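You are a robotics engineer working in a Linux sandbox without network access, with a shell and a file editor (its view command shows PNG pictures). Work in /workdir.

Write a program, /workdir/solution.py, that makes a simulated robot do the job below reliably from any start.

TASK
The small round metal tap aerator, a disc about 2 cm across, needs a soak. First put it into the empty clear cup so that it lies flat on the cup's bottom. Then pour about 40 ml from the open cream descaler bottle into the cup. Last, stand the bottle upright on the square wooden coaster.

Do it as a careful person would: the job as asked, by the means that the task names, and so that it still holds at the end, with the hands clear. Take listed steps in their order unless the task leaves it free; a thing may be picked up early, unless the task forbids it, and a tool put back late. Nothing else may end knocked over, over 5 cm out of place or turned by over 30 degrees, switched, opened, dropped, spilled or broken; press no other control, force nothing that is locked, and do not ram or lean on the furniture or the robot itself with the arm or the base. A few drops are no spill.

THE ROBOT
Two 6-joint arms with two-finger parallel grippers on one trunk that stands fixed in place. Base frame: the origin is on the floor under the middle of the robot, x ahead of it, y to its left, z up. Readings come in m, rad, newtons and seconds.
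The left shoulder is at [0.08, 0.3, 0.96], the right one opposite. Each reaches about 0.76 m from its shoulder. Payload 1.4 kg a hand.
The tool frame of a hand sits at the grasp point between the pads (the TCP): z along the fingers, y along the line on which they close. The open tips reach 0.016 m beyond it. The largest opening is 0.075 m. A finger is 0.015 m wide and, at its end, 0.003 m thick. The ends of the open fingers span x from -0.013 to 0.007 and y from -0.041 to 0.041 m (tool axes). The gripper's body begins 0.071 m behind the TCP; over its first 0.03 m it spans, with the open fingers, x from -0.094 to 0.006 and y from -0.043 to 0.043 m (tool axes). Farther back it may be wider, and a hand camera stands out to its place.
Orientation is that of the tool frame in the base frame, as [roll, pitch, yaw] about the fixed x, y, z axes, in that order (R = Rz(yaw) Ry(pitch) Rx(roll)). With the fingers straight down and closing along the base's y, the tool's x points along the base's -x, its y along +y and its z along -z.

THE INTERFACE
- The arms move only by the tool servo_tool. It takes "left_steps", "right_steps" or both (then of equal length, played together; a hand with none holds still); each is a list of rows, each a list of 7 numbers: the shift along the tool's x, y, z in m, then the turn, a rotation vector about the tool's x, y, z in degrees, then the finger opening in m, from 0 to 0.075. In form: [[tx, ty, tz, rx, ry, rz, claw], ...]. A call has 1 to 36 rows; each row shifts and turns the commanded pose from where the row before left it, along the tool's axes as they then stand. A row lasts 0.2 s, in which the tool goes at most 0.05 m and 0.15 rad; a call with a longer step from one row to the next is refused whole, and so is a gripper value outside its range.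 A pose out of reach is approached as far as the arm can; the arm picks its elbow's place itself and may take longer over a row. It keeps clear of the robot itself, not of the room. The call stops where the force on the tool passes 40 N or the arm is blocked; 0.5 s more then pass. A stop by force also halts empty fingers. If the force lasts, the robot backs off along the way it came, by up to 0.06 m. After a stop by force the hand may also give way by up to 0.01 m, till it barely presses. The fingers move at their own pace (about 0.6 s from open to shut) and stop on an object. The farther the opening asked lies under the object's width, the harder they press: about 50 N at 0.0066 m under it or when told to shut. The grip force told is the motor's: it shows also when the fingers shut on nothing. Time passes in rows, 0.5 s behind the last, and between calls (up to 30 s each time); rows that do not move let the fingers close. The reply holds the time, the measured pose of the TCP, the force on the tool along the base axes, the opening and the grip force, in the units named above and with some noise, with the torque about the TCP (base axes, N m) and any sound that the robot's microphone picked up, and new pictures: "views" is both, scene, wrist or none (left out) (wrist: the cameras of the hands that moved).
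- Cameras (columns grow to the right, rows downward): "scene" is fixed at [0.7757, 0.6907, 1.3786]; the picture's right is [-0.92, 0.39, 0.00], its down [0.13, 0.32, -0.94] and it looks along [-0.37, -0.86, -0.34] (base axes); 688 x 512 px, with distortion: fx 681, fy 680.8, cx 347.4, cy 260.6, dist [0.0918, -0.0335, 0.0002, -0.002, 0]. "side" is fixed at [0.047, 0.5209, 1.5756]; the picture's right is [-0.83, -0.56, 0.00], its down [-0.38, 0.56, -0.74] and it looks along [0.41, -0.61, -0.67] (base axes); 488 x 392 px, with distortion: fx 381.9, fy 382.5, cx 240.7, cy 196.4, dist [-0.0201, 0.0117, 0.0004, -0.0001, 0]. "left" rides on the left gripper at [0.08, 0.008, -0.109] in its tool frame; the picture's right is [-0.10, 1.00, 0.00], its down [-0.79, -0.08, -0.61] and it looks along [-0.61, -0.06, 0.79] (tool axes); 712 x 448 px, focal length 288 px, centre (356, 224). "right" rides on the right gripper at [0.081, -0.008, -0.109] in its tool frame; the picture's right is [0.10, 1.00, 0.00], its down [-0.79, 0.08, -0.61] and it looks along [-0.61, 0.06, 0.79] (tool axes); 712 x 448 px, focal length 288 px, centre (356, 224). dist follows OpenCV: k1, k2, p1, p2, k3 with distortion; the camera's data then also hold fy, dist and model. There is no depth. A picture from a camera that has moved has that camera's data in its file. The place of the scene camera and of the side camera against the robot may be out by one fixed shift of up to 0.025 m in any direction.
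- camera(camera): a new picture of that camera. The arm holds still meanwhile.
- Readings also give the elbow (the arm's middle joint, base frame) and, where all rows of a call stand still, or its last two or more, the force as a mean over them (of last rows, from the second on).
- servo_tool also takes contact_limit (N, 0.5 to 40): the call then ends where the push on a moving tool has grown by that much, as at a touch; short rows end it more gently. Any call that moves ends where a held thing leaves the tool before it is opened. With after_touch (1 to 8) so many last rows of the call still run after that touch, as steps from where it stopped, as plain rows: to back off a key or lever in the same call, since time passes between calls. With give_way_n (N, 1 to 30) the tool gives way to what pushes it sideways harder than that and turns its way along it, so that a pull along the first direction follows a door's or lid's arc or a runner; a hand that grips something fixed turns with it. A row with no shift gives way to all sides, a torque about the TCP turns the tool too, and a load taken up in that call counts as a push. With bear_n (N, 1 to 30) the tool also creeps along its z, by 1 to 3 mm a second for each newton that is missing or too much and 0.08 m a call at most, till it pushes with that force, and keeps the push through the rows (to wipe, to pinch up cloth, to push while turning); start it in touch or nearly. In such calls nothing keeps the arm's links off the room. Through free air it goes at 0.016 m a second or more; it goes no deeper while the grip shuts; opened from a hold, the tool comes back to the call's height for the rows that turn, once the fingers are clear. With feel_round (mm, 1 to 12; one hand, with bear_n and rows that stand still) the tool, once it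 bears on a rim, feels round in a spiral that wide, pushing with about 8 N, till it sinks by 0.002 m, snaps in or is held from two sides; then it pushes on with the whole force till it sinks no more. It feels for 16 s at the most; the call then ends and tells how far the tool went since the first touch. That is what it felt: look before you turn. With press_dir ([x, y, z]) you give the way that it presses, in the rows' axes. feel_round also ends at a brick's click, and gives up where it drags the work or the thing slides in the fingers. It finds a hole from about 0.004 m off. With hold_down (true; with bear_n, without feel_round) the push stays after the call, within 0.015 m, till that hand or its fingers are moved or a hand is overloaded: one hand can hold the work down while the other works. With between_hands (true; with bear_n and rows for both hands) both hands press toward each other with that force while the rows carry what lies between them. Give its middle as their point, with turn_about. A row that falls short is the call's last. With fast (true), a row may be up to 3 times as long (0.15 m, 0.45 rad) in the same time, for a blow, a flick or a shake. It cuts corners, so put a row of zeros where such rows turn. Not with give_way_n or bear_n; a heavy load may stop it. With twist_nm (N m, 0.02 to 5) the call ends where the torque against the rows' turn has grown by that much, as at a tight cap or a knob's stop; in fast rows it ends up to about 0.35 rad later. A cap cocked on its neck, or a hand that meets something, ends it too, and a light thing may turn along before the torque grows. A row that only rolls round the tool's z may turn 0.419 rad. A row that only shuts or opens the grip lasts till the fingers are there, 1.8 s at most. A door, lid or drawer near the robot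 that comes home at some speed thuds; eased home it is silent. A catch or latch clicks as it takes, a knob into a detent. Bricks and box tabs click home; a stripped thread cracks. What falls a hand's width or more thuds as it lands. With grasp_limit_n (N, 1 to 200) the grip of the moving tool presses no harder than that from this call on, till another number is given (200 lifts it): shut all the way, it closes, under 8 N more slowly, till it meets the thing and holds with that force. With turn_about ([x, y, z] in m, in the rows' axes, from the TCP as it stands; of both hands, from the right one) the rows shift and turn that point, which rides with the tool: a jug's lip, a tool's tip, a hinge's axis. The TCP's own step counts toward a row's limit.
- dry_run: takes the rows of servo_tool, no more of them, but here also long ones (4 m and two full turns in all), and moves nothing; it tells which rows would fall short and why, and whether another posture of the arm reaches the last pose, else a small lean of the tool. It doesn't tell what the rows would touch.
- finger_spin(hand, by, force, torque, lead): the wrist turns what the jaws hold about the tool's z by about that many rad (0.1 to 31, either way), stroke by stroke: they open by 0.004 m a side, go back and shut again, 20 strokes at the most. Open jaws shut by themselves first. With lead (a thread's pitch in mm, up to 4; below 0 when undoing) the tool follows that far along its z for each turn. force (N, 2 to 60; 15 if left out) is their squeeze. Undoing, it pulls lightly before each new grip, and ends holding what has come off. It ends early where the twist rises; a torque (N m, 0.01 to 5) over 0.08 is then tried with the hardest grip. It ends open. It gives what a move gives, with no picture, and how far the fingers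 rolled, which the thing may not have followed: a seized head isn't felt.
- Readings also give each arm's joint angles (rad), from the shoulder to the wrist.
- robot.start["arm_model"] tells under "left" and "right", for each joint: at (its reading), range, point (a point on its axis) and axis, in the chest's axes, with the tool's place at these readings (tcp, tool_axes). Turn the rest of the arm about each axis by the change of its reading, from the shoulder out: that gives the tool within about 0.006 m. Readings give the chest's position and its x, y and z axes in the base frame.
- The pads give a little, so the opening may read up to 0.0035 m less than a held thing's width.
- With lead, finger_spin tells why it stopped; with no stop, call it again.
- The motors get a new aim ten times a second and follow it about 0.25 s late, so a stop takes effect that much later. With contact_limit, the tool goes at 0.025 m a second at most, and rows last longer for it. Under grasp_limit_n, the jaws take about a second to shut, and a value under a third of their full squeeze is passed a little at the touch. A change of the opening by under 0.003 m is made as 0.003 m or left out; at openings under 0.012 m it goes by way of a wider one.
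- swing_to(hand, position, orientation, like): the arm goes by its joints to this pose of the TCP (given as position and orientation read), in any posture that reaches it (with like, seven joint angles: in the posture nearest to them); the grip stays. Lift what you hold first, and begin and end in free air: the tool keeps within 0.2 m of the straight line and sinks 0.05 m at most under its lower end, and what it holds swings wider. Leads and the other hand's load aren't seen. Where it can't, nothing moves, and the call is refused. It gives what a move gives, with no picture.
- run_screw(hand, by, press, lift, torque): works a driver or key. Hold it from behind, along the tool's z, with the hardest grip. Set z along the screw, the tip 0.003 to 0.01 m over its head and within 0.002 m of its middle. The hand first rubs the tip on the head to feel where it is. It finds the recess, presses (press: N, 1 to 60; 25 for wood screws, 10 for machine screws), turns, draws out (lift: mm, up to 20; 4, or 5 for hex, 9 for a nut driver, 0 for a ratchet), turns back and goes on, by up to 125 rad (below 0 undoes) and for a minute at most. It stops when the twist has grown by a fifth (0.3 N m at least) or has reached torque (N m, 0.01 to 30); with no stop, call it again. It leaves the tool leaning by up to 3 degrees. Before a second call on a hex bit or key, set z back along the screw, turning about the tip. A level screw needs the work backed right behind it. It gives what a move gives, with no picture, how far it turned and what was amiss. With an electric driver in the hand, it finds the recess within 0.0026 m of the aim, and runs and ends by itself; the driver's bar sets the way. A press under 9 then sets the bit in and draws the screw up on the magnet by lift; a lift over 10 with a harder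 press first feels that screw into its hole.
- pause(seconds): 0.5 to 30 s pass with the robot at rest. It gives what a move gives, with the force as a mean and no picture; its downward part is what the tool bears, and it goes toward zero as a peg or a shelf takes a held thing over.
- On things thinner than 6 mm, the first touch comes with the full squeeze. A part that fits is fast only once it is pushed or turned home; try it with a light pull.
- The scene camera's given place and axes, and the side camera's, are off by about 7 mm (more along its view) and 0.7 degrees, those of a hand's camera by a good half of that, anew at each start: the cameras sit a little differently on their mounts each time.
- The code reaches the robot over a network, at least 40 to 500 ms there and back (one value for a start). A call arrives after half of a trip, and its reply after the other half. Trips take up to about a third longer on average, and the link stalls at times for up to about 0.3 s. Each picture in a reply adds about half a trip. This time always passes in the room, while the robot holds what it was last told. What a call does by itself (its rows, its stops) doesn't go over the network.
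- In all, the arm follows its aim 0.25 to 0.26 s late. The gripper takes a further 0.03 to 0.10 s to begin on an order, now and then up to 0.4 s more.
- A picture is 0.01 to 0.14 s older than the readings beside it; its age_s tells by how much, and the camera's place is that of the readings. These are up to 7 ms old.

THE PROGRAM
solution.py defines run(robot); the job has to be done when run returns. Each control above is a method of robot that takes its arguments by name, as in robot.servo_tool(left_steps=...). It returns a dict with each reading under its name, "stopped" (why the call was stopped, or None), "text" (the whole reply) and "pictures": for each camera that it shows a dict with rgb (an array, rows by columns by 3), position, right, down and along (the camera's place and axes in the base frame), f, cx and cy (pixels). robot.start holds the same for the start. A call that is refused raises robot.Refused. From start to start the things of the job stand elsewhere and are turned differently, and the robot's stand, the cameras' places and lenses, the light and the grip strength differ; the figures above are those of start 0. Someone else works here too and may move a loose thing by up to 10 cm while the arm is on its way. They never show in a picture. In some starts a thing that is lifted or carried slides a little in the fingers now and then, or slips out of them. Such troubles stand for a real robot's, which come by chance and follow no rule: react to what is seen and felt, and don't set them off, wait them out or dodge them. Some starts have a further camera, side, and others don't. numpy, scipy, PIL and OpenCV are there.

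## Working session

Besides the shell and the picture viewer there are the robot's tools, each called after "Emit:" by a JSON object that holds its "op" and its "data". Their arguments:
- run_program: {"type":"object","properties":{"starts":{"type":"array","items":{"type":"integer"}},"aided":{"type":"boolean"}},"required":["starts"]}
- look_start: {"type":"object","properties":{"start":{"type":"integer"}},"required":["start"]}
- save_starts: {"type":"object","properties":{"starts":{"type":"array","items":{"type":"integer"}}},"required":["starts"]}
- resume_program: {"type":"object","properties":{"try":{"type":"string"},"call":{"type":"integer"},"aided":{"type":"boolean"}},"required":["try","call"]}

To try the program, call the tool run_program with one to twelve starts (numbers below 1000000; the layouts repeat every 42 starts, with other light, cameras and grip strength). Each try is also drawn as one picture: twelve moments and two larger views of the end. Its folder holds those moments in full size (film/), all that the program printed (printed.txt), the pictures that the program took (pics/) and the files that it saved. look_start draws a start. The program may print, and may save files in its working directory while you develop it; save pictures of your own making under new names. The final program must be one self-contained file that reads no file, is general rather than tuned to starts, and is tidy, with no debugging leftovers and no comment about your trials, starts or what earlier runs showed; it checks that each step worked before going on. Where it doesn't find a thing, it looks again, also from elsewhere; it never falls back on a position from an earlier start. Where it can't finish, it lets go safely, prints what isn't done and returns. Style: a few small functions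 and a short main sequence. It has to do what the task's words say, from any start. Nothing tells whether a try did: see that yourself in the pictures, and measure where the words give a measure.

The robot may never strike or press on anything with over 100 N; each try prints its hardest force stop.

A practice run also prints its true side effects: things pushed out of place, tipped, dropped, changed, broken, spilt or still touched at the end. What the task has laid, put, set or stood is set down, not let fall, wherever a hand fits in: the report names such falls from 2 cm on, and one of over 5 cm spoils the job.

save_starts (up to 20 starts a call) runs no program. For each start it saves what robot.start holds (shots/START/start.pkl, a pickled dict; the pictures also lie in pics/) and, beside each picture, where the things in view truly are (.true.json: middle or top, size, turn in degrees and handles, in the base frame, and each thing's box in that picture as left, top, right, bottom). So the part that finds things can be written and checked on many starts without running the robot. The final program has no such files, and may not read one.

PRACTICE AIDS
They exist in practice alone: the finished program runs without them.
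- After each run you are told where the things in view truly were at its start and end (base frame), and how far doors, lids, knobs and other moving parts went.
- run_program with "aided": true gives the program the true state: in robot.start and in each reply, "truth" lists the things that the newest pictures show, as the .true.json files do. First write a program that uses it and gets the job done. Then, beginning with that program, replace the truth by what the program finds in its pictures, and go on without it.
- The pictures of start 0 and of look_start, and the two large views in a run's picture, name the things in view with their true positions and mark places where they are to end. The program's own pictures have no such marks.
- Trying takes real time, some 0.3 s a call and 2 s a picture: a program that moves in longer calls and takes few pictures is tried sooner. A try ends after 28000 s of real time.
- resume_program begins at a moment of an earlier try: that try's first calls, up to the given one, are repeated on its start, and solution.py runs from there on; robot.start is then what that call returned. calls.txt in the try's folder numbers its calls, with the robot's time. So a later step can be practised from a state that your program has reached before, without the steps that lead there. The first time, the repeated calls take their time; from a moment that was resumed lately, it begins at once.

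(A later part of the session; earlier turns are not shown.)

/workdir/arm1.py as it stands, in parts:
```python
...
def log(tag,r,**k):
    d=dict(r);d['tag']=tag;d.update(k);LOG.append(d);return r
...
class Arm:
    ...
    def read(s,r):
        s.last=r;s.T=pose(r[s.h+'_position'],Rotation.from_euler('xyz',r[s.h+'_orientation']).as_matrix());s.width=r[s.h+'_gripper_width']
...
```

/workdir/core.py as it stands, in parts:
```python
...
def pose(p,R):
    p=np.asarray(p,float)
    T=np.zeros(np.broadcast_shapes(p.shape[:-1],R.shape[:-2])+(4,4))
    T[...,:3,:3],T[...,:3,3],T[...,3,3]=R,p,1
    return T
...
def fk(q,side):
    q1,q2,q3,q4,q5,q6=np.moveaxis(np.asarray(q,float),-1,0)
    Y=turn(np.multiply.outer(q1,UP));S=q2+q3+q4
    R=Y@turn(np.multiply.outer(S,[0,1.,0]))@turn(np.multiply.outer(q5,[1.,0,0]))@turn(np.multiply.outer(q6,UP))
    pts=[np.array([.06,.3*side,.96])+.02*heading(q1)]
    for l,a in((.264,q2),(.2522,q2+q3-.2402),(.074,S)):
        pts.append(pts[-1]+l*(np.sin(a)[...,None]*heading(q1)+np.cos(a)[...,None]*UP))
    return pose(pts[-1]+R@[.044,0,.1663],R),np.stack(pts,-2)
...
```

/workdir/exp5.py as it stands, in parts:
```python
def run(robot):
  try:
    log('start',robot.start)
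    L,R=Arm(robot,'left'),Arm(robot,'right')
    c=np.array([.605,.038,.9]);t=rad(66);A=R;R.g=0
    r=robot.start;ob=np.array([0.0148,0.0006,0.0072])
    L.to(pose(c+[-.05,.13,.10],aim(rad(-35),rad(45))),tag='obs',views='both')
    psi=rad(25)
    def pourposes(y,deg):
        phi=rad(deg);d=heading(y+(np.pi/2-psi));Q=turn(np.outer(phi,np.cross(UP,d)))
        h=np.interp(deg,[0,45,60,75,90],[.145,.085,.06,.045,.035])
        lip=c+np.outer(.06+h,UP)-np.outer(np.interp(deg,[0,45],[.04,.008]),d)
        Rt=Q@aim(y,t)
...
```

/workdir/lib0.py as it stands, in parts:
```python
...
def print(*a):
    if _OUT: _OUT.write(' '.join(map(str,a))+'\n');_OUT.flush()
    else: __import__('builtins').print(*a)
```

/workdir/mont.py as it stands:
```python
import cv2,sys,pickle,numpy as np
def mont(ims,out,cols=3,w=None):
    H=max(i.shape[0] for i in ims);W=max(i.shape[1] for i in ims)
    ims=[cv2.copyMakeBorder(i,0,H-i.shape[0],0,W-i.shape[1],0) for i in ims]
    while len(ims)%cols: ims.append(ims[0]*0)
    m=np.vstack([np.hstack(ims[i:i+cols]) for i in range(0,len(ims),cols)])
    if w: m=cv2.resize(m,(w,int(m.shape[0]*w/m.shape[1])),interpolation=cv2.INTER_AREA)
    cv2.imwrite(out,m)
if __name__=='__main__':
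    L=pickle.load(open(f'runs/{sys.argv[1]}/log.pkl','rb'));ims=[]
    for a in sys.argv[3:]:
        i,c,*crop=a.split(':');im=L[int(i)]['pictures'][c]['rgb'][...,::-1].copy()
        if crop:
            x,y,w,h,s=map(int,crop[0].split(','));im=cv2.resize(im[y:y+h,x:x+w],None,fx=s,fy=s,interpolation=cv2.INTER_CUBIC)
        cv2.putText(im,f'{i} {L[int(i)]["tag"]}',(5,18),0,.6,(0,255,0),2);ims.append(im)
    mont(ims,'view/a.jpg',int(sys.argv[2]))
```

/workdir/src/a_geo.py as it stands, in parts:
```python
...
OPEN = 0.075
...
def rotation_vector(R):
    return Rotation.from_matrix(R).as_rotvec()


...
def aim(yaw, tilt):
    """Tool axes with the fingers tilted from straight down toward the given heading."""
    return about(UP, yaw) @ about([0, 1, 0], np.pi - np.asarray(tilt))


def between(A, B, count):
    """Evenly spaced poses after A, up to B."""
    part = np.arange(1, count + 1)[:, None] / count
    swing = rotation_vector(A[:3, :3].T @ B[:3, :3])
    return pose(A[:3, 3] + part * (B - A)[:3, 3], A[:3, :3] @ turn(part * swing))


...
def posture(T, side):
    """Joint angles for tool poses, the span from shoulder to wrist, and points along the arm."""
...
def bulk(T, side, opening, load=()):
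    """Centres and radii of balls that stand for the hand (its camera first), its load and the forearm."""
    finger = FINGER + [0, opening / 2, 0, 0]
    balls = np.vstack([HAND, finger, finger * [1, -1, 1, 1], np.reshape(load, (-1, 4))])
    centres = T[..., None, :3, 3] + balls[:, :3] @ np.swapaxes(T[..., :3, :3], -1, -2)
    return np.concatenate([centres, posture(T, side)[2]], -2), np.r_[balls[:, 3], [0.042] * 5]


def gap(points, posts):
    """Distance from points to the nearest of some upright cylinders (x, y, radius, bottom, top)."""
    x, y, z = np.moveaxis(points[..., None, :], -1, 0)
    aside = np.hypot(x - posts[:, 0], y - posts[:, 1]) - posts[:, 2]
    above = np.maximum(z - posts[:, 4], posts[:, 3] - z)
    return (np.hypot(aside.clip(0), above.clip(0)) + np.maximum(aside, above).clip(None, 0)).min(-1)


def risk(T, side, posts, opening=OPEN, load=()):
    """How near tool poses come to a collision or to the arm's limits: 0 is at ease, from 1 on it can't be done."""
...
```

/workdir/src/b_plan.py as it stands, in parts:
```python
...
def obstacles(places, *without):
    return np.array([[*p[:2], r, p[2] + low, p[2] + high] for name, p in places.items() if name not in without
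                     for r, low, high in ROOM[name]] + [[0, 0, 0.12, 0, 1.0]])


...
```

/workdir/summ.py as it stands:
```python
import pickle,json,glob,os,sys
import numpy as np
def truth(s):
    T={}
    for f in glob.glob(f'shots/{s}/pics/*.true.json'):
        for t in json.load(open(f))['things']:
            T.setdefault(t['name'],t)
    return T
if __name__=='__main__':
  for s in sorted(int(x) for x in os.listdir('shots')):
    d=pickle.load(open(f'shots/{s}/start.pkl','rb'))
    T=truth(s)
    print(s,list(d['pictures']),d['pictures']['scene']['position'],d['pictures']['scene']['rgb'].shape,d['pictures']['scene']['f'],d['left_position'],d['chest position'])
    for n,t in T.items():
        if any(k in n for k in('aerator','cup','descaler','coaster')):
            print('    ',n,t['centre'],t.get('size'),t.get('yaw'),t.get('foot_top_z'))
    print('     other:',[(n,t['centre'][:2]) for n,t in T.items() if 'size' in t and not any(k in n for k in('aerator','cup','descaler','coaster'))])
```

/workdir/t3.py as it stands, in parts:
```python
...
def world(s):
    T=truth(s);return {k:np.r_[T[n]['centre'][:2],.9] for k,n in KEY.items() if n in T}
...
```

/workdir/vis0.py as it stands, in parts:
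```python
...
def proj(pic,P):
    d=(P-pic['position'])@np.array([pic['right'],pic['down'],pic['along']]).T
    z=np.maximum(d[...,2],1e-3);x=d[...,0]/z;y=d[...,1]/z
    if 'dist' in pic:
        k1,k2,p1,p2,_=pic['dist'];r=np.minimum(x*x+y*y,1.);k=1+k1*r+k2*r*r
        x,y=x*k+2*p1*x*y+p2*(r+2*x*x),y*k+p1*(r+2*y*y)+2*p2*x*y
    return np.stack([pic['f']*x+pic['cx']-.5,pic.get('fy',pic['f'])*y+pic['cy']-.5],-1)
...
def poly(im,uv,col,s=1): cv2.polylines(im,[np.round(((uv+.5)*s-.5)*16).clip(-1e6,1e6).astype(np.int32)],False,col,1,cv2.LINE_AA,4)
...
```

View /workdir/view/a.jpg

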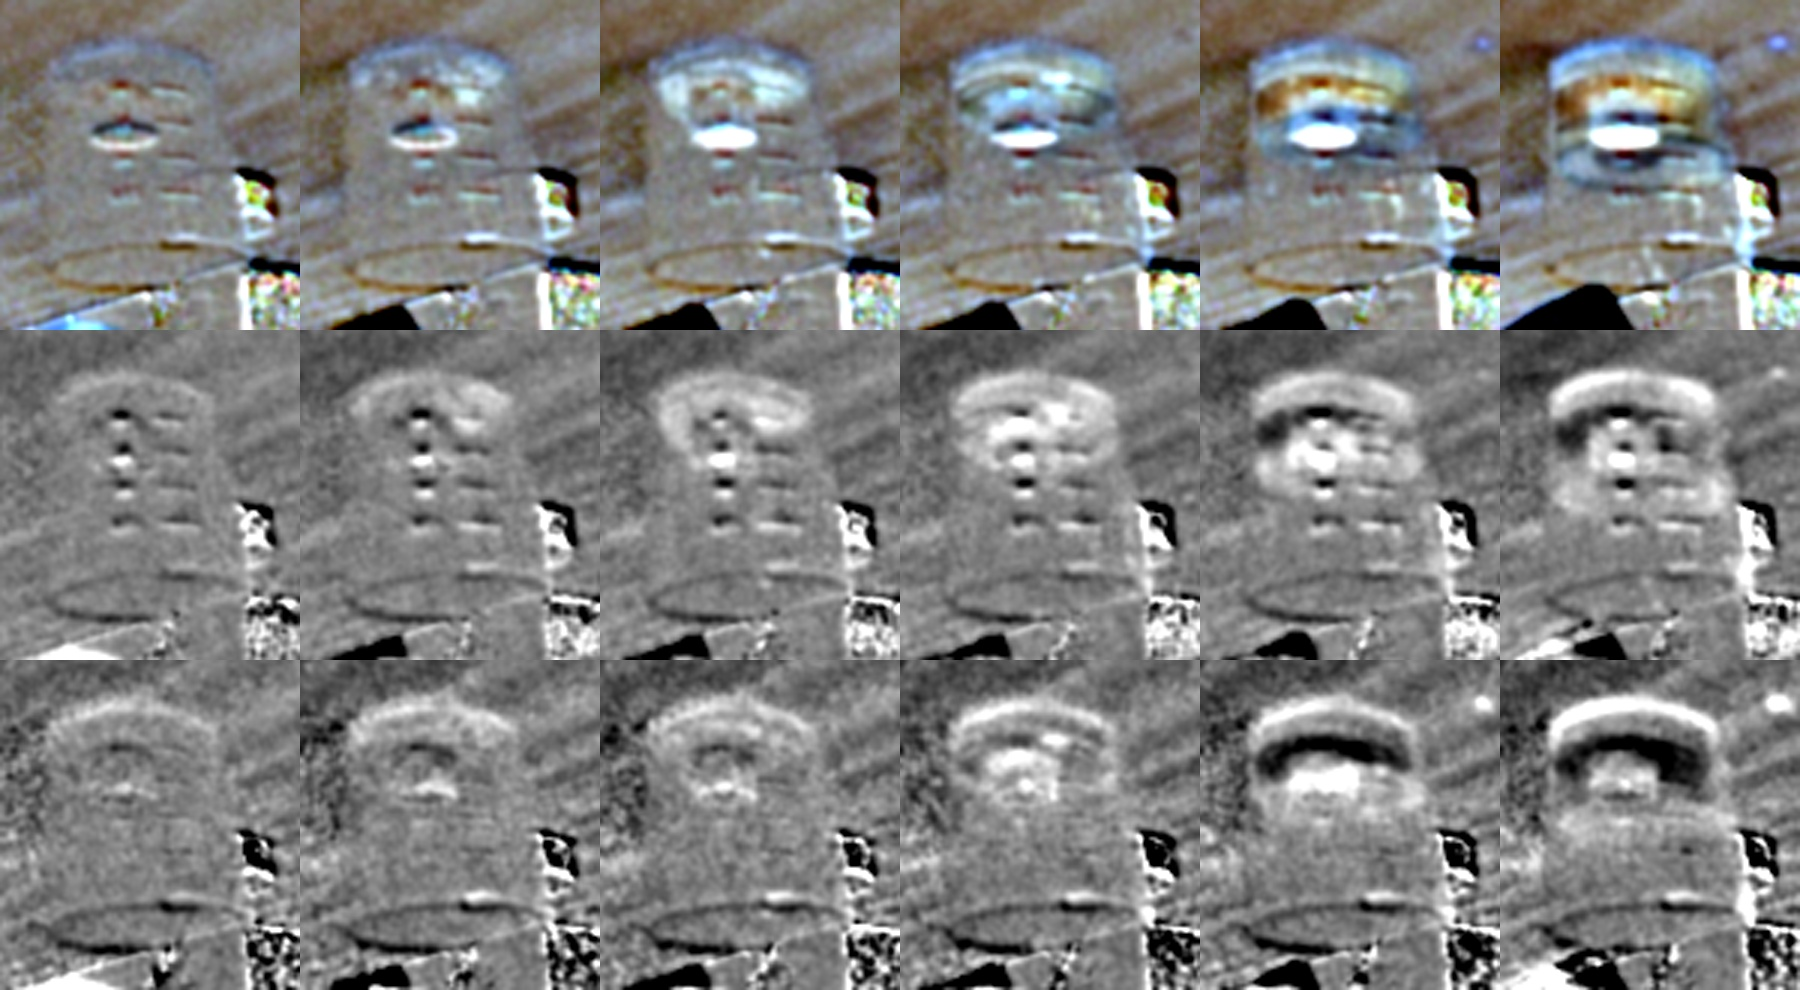

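```bash
cd /workdir && cat > t5.py <<'E'
import pickle,cv2,numpy as np
from mont import mont
L=pickle.load(open('runs/010_start16/log.pkl','rb'))
ims=[cv2.resize(L[i]['pictures']['left']['rgb'][::-1,::-1,::-1][200:448,230:480],None,fx=3,fy=3,interpolation=cv2.INTER_CUBIC) for i in(27,36)]
mont(ims,'view/a.jpg',2)
E
python3 t5.py
```

```text
(no output)
```

View /workdir/view/a.jpg

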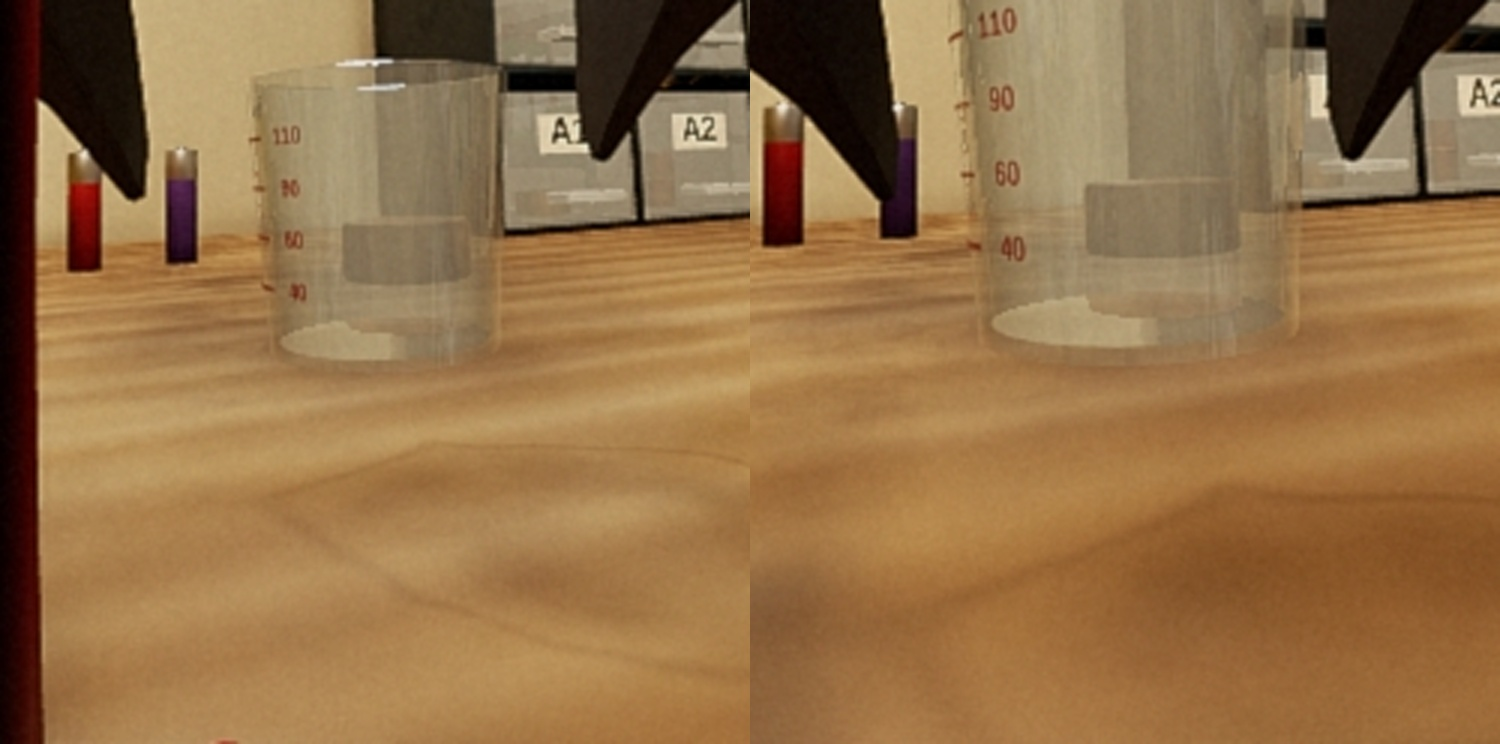

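```bash
cd /workdir && sed -e 's/c=np.array(\[.605,.038,.9\])/c=np.array([.56,-.03,.9])/' -e '/L.to(pose/d' -e "s/,views='[a-z]*'//" -e "s/^\( *\)cam(robot.*/\1robot.pause(seconds=.5) if 'a_' not in dir() else None/" exp5.py > exp7.py && cat exp7.py | tail -14 && cat core.py arm1.py exp7.py > solution.py
```

```text
    for a in(25,45,60):
        r=R.follow(P(a),tag='pre',step=.015,hold=1)
    for a_ in list(range(66,87,2)):
        r=R.follow(P(a_),tag=f'a{a_}',step=.015,swing=.04,hold=2)
        say(tru(r,'descaler'),(P(a_)@np.r_[ob,1]).round(3))
        robot.pause(seconds=.5) if 'a_' not in dir() else None
        robot.pause(seconds=3)
        robot.pause(seconds=.5) if 'a_' not in dir() else None
    robot.pause(seconds=.5) if 'a_' not in dir() else None
    r=R.follow(P(45),tag='back',step=.03)
    r=R.follow(P(20),tag='back',step=.03)
    robot.pause(seconds=.5) if 'a_' not in dir() else None
  finally:
    dump()
```

Emit:
{"op": "resume_program", "data": {"try": "runs/008_start0", "call": 19, "aided": true}}

```text
start 0: the program ran to its end; ended at 91 s after 28 calls; force stops 0; side effects: spilled 46 ml or g; descaler is still touched; something was spilt; picture: runs/011_start0/film.png
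truly, at the start (base frame, m): tap aerator middle [0.425, -0.021, 0.906], turned 65.0 degrees; dosing cup middle [0.607, 0.037, 0.93], turned -147.0 degrees; descaler bottle middle [0.683, -0.151, 0.965], turned 32.0 degrees; split wooden coaster middle [0.538, -0.224, 0.906], turned 74.0 degrees; paint pad middle [0.43, 0.21, 0.927], turned -90.0 degrees; touch-up paint tray middle [0.43, 0.46, 0.91], turned -90.0 degrees; pressure sprayer middle [0.53, -0.411, 1.006], turned -90.0 degrees; right tool drawer middle [0.536, -0.23, 0.761], slid to 0.0 (shut 0.0, open 0.336); left tool drawer middle [0.536, 0.43, 0.761], slid to 0.0 (shut 0.0, open 0.336); glue gun switch middle [0.622, 0.362, 0.935], turned to -0.0 degrees (shut 0.0, open 40.0); sprayer vent key middle [0.576, -0.41, 1.056], slid to -0.0 (shut 0.0, open 0.003); glue gun middle [0.669, 0.35, 0.915], turned -90.0 degrees; sprayer pump handle middle [0.53, -0.41, 1.141], slid to -0.0 (shut 0.0, open 0.09); sprayer thumb trigger middle [0.53, -0.472, 1.105], slid to -0.0 (shut 0.0, open 0.003); glue gun trigger middle [0.672, 0.367, 0.915], slid to -0.0 (shut 0.0, open 0.014); dish soap bottle flip lid middle [0.134, -0.682, 0.776], turned to -0.0 degrees (shut 0.0, open 150.0)
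truly, at the end (base frame, m): tap aerator middle [0.606, 0.029, 0.91], turned -32.0 degrees; dosing cup middle [0.605, 0.038, 0.93], turned -145.0 degrees; descaler bottle middle [0.582, -0.09, 1.011], turned 62.0 degrees; split wooden coaster middle [0.538, -0.224, 0.906], turned 74.0 degrees; descaler cap middle [0.7, -0.03, 0.91], turned 0.0 degrees; paint pad middle [0.43, 0.21, 0.927], turned -90.0 degrees; touch-up paint tray middle [0.43, 0.46, 0.91], turned -90.0 degrees; rechargeable battery middle [0.8, 0.03, 0.925], turned 0.0 degrees; pipe coupling middle [0.834, -0.174, 1.01], turned -90.0 degrees; rechargeable battery middle [0.8, 0.07, 0.925], turned 0.0 degrees; pipe elbow middle [0.842, -0.189, 1.09], turned -90.0 degrees; pipe nut middle [0.834, -0.182, 0.915], turned -90.0 degrees; right tool drawer middle [0.536, -0.23, 0.761], slid to 0.0 (shut 0.0, open 0.336); parts drawer b1 middle [0.866, -0.178, 1.014], slid to 0.0 (shut 0.0, open 0.105); lantern middle [0.77, 0.15, 0.966], turned 0.0 degrees; pipe nut middle [0.834, -0.174, 1.171], turned -90.0 degrees
truly, parts that move: right tool drawer slides from 0 (shut) to 336 (open) mm: 0 at the start, 0 to 0 on the way, 0 at the end; left tool drawer slides from 0 (shut) to 336 (open) mm: 0 at the start, 0 to 0 on the way, 0 at the end; glue gun switch turns from 0 (shut) to 40 (open) degrees: -0 at the start, -0 to -0 on the way, -0 at the end; sprayer vent key slides from 0 (shut) to 3 (open) mm: -0 at the start, -0 to -0 on the way, -0 at the end; sprayer pump handle slides from 0 (shut) to 90 (open) mm: -0 at the start, -0 to -0 on the way, -0 at the end; sprayer thumb trigger slides from 0 (shut) to 3 (open) mm: -0 at the start, -0 to -0 on the way, -0 at the end; glue gun trigger slides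 from 0 (shut) to 14 (open) mm: -0 at the start, -0 to -0 on the way, -0 at the end; dish soap bottle flip lid turns from 0 (shut) to 150 (open) degrees: -0 at the start, -0 to -0 on the way, -0 at the end
```

```bash
cd /workdir && cat > t6.py <<'E'
import pickle,cv2,numpy as np
from mont import mont
from core import *
from vis0 import proj,poly
L=pickle.load(open('runs/009_start0/log.pkl','rb'));L2=pickle.load(open('runs/010_start16/log.pkl','rb'))
ims=[]
for r,h in((L[1],'left'),(L2[24],'left')):
    pic=r['pictures'][h];T=pose(r[h+'_position'],Rotation.from_euler('xyz',r[h+'_orientation']).as_matrix())
    print(T[:3,:3].T@(pic['position']-T[:3,3]),T[:3,:3].T@pic['right'],T[:3,:3].T@pic['along'],pic['f'],r[h+'_gripper_width'])
    im=(255*(pic['rgb'][...,::-1]/255.)**.6).astype(np.uint8);im=cv2.resize(im,None,fx=3,fy=3,interpolation=cv2.INTER_CUBIC)
    for s in(1,-1):
        for P in([[-.09,0,-.06],[-.013,0,.016],[.007,0,.016],[.007,0,-.055]],[[.007,0,.016],[.007,.003,.016],[.007,.032,-.055],[.007,0,-.055]]):
            P=(np.array(P)+[0,.0375,0])*[1,s,1];poly(im,proj(pic,P@T[:3,:3].T+T[:3,3]),(0,255,0),3)
    ims.append(im[480:1250,450:1950])
mont(ims,'view/a.jpg',1)
E
python3 t6.py
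```

```text
[ 0.0798  0.0083 -0.1105] [-0.0964  0.9953 -0.0011] [-0.6079 -0.0579  0.792 ] 288.3 0.0749
[ 0.0789  0.0079 -0.1092] [-0.0965  0.9954  0.0005] [-0.6087 -0.0594  0.7912] 288.3 0.0751
```

View /workdir/view/a.jpg

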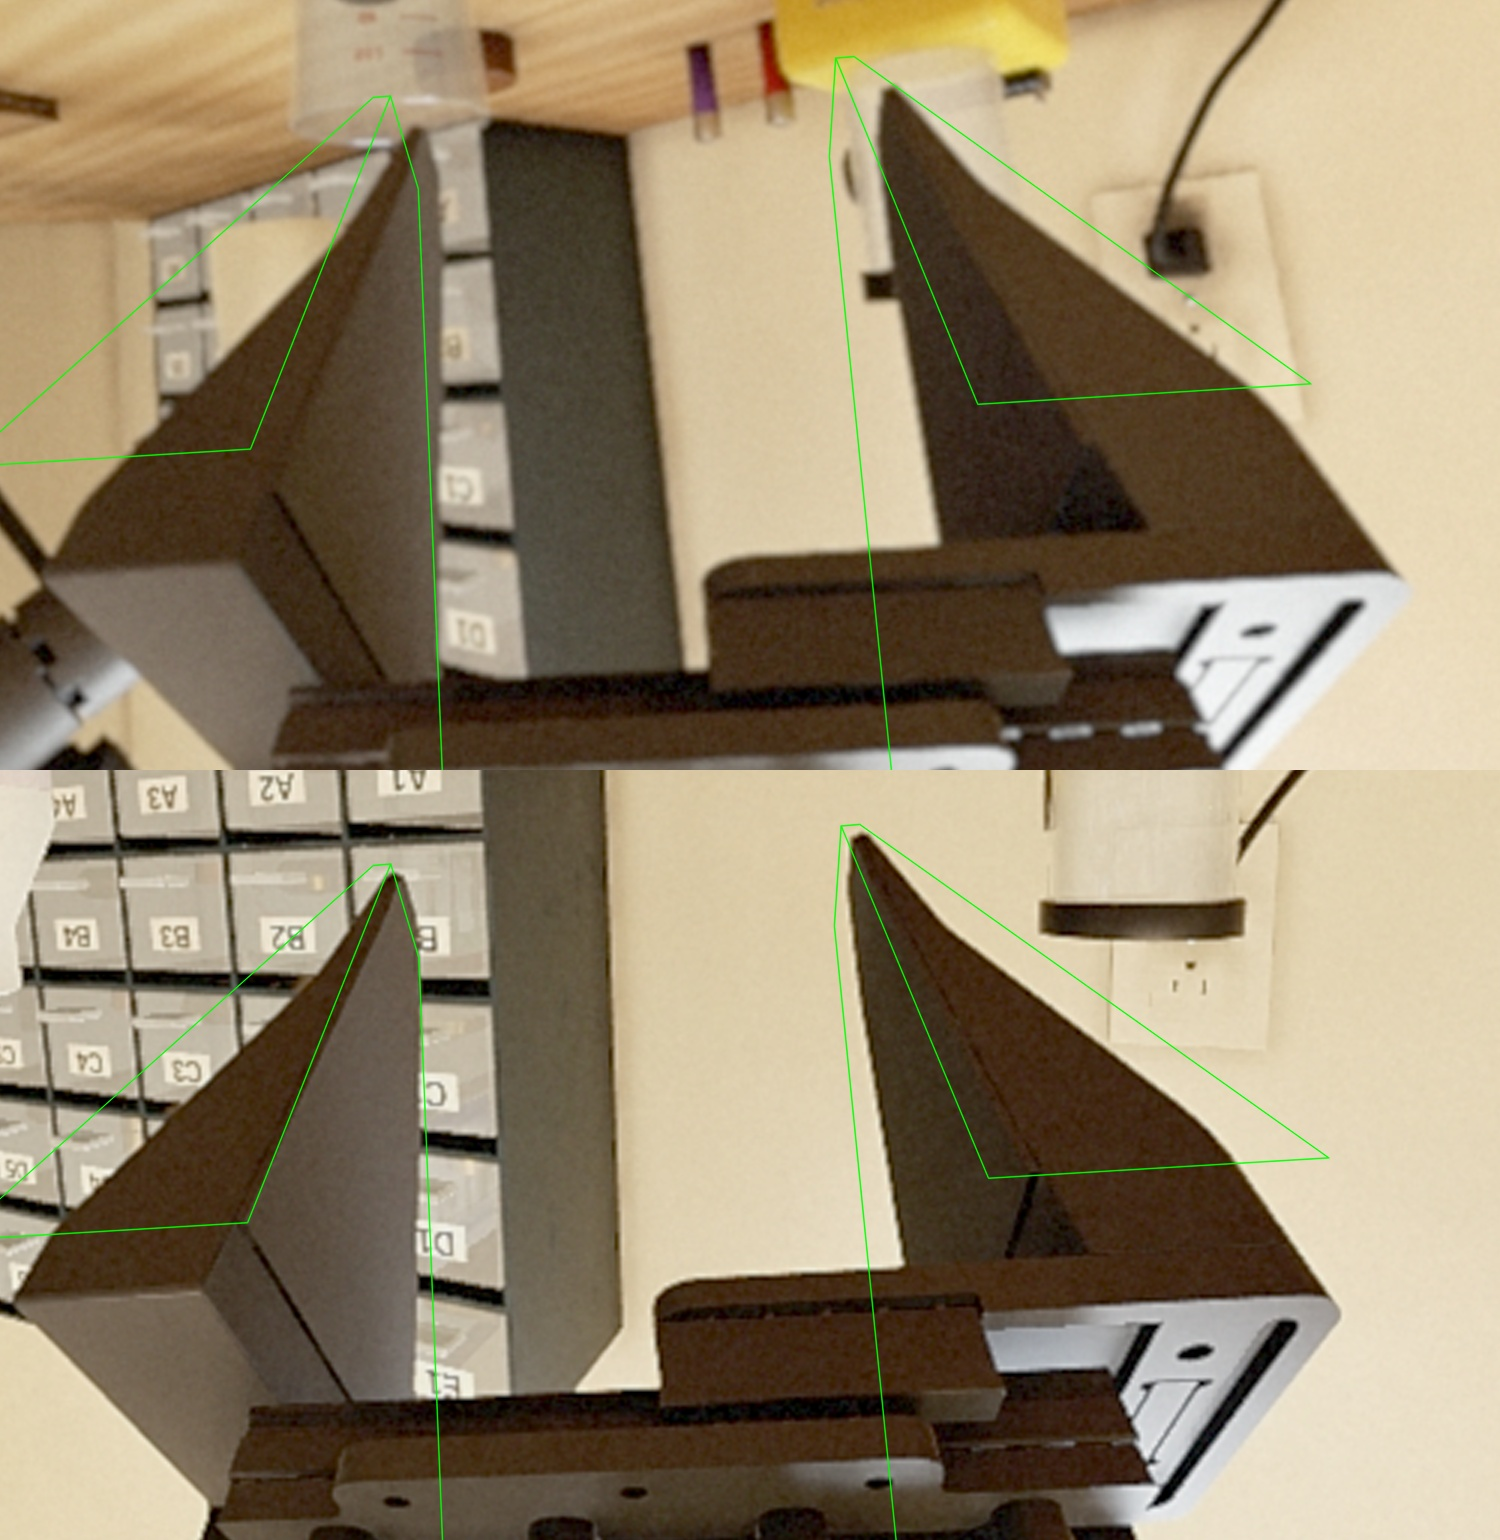

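```bash
cd /workdir && cat > t7.py <<'E'
import core
exec(open('src/a_geo.py').read()+open('src/b_plan.py').read())
np.set_printoptions(suppress=True,precision=3,linewidth=150)
V=[]
for q in([.1,-.11,1.23,1.46,1.4-np.pi/2,0],[.88,.2,.96,1.46,2.3-np.pi/2,-1.95]):
    T=core.fk(q,-1)[0];V.append(T);e=Rotation.from_matrix(T[:3,:3]@aim(0.,0.).T).as_euler('ZYZ',degrees=True)
    z=T[:3,2];yaw=np.arctan2(z[1],z[0]);tilt=np.arccos(-z[2]);roll=rotation_vector(aim(yaw,tilt).T@T[:3,:3])[2]
    print(T[:3,3],np.degrees([yaw,tilt,roll]),'cam',(T@[.08,0,-.109,1])[:3],T[:3,:3]@[-.61,.06,.79])
posts=np.array([[0,0,.12,0,1.]])
S=pose(np.array([.27,-.3,1.0]),aim(0.,0.))
for A,B in((S,V[0]),(V[0],V[1]),(S,V[1])):
    T=between(A,B,10);print(risk(T,-1,posts));print(posture(T,-1)[0].min(0),posture(T,-1)[0].max(0))
from t3 import world
print(np.array([world(s)['sprayer'][:2] for s in range(32)]).T)
print(np.array([world(s)['pad'][:2] for s in range(32)]).T)
for s in range(32):
    P=obstacles(world(s));T=np.concatenate([between(S,V[0],10),between(V[0],V[1],10)]);c,r=bulk(T,-1,OPEN);print(round((gap(c,P[:-1])-r).min(),3),end=' ')
E
python3 t7.py | tail -22
```

```text
[ 0.331 -0.244  1.158] [23.676 33.479 15.117] cam [ 0.208 -0.275  1.207] [ 0.902  0.285 -0.325]
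[ 0.406 -0.103  1.232] [ -10.433   49.718 -160.948] cam [ 0.368 -0.123  1.36 ] [ 0.239  0.101 -0.966]
[0.196 0.296 0.378 0.443 0.491 0.523 0.538 0.539 0.524 0.495]
[ 0.011 -0.13   1.23   1.415  0.019 -0.007] [ 0.1   -0.087  1.758  1.467  0.171  0.   ]
[0.993 1.508 2.005 2.434 2.711 2.736 2.472 1.971 1.295 0.495]
[ 0.241 -0.018  0.609  1.46  -0.729 -1.95 ] [ 0.88   0.342  1.087  1.796  0.044 -0.138]
[0.635 1.2   1.737 2.199 2.524 2.643 2.485 2.011 1.28  0.495]
[ 0.184 -0.009  0.96   1.46  -0.765 -1.95 ] [ 0.89   0.289  1.668  1.782 -0.115 -0.057]
[[ 0.53   0.63   0.58   0.63   0.58   0.63   0.58   0.581  0.63   0.68   0.68   0.48   0.63   0.58   0.575  0.63   0.63   0.713  0.63   0.743  0.623
   0.68   0.598  0.58   0.688  0.68   0.58   0.571  0.68   0.58   0.58   0.652]
 [-0.411 -0.538 -0.51  -0.38  -0.305 -0.372 -0.397 -0.351 -0.309 -0.383 -0.395 -0.363 -0.437 -0.492 -0.351 -0.367 -0.486 -0.351 -0.339 -0.301 -0.301
  -0.457 -0.351 -0.336 -0.351 -0.386 -0.351 -0.351 -0.389 -0.586 -0.427 -0.351]]
[[0.43  0.53  0.48  0.53  0.48  0.53  0.48  0.481 0.53  0.58  0.58  0.38  0.53  0.48  0.475 0.53  0.53  0.613 0.53  0.643 0.523 0.58  0.498 0.48
  0.588 0.58  0.48  0.471 0.58  0.48  0.48  0.552]
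 [0.21  0.083 0.111 0.241 0.316 0.249 0.224 0.27  0.312 0.238 0.226 0.258 0.184 0.129 0.27  0.254 0.135 0.27  0.282 0.32  0.32  0.164 0.27  0.285
  0.27  0.235 0.27  0.27  0.232 0.035 0.194 0.27 ]]
0.068 0.189 0.161 0.154 0.101 0.153 0.11 0.102 0.147 0.203 0.206 0.005 0.17 0.15 0.096 0.152 0.184 0.228 0.149 0.253 0.14 0.224 0.119 0.1 0.204 0.204 0.101 0.093 0.205 0.193 0.12 0.171 
```

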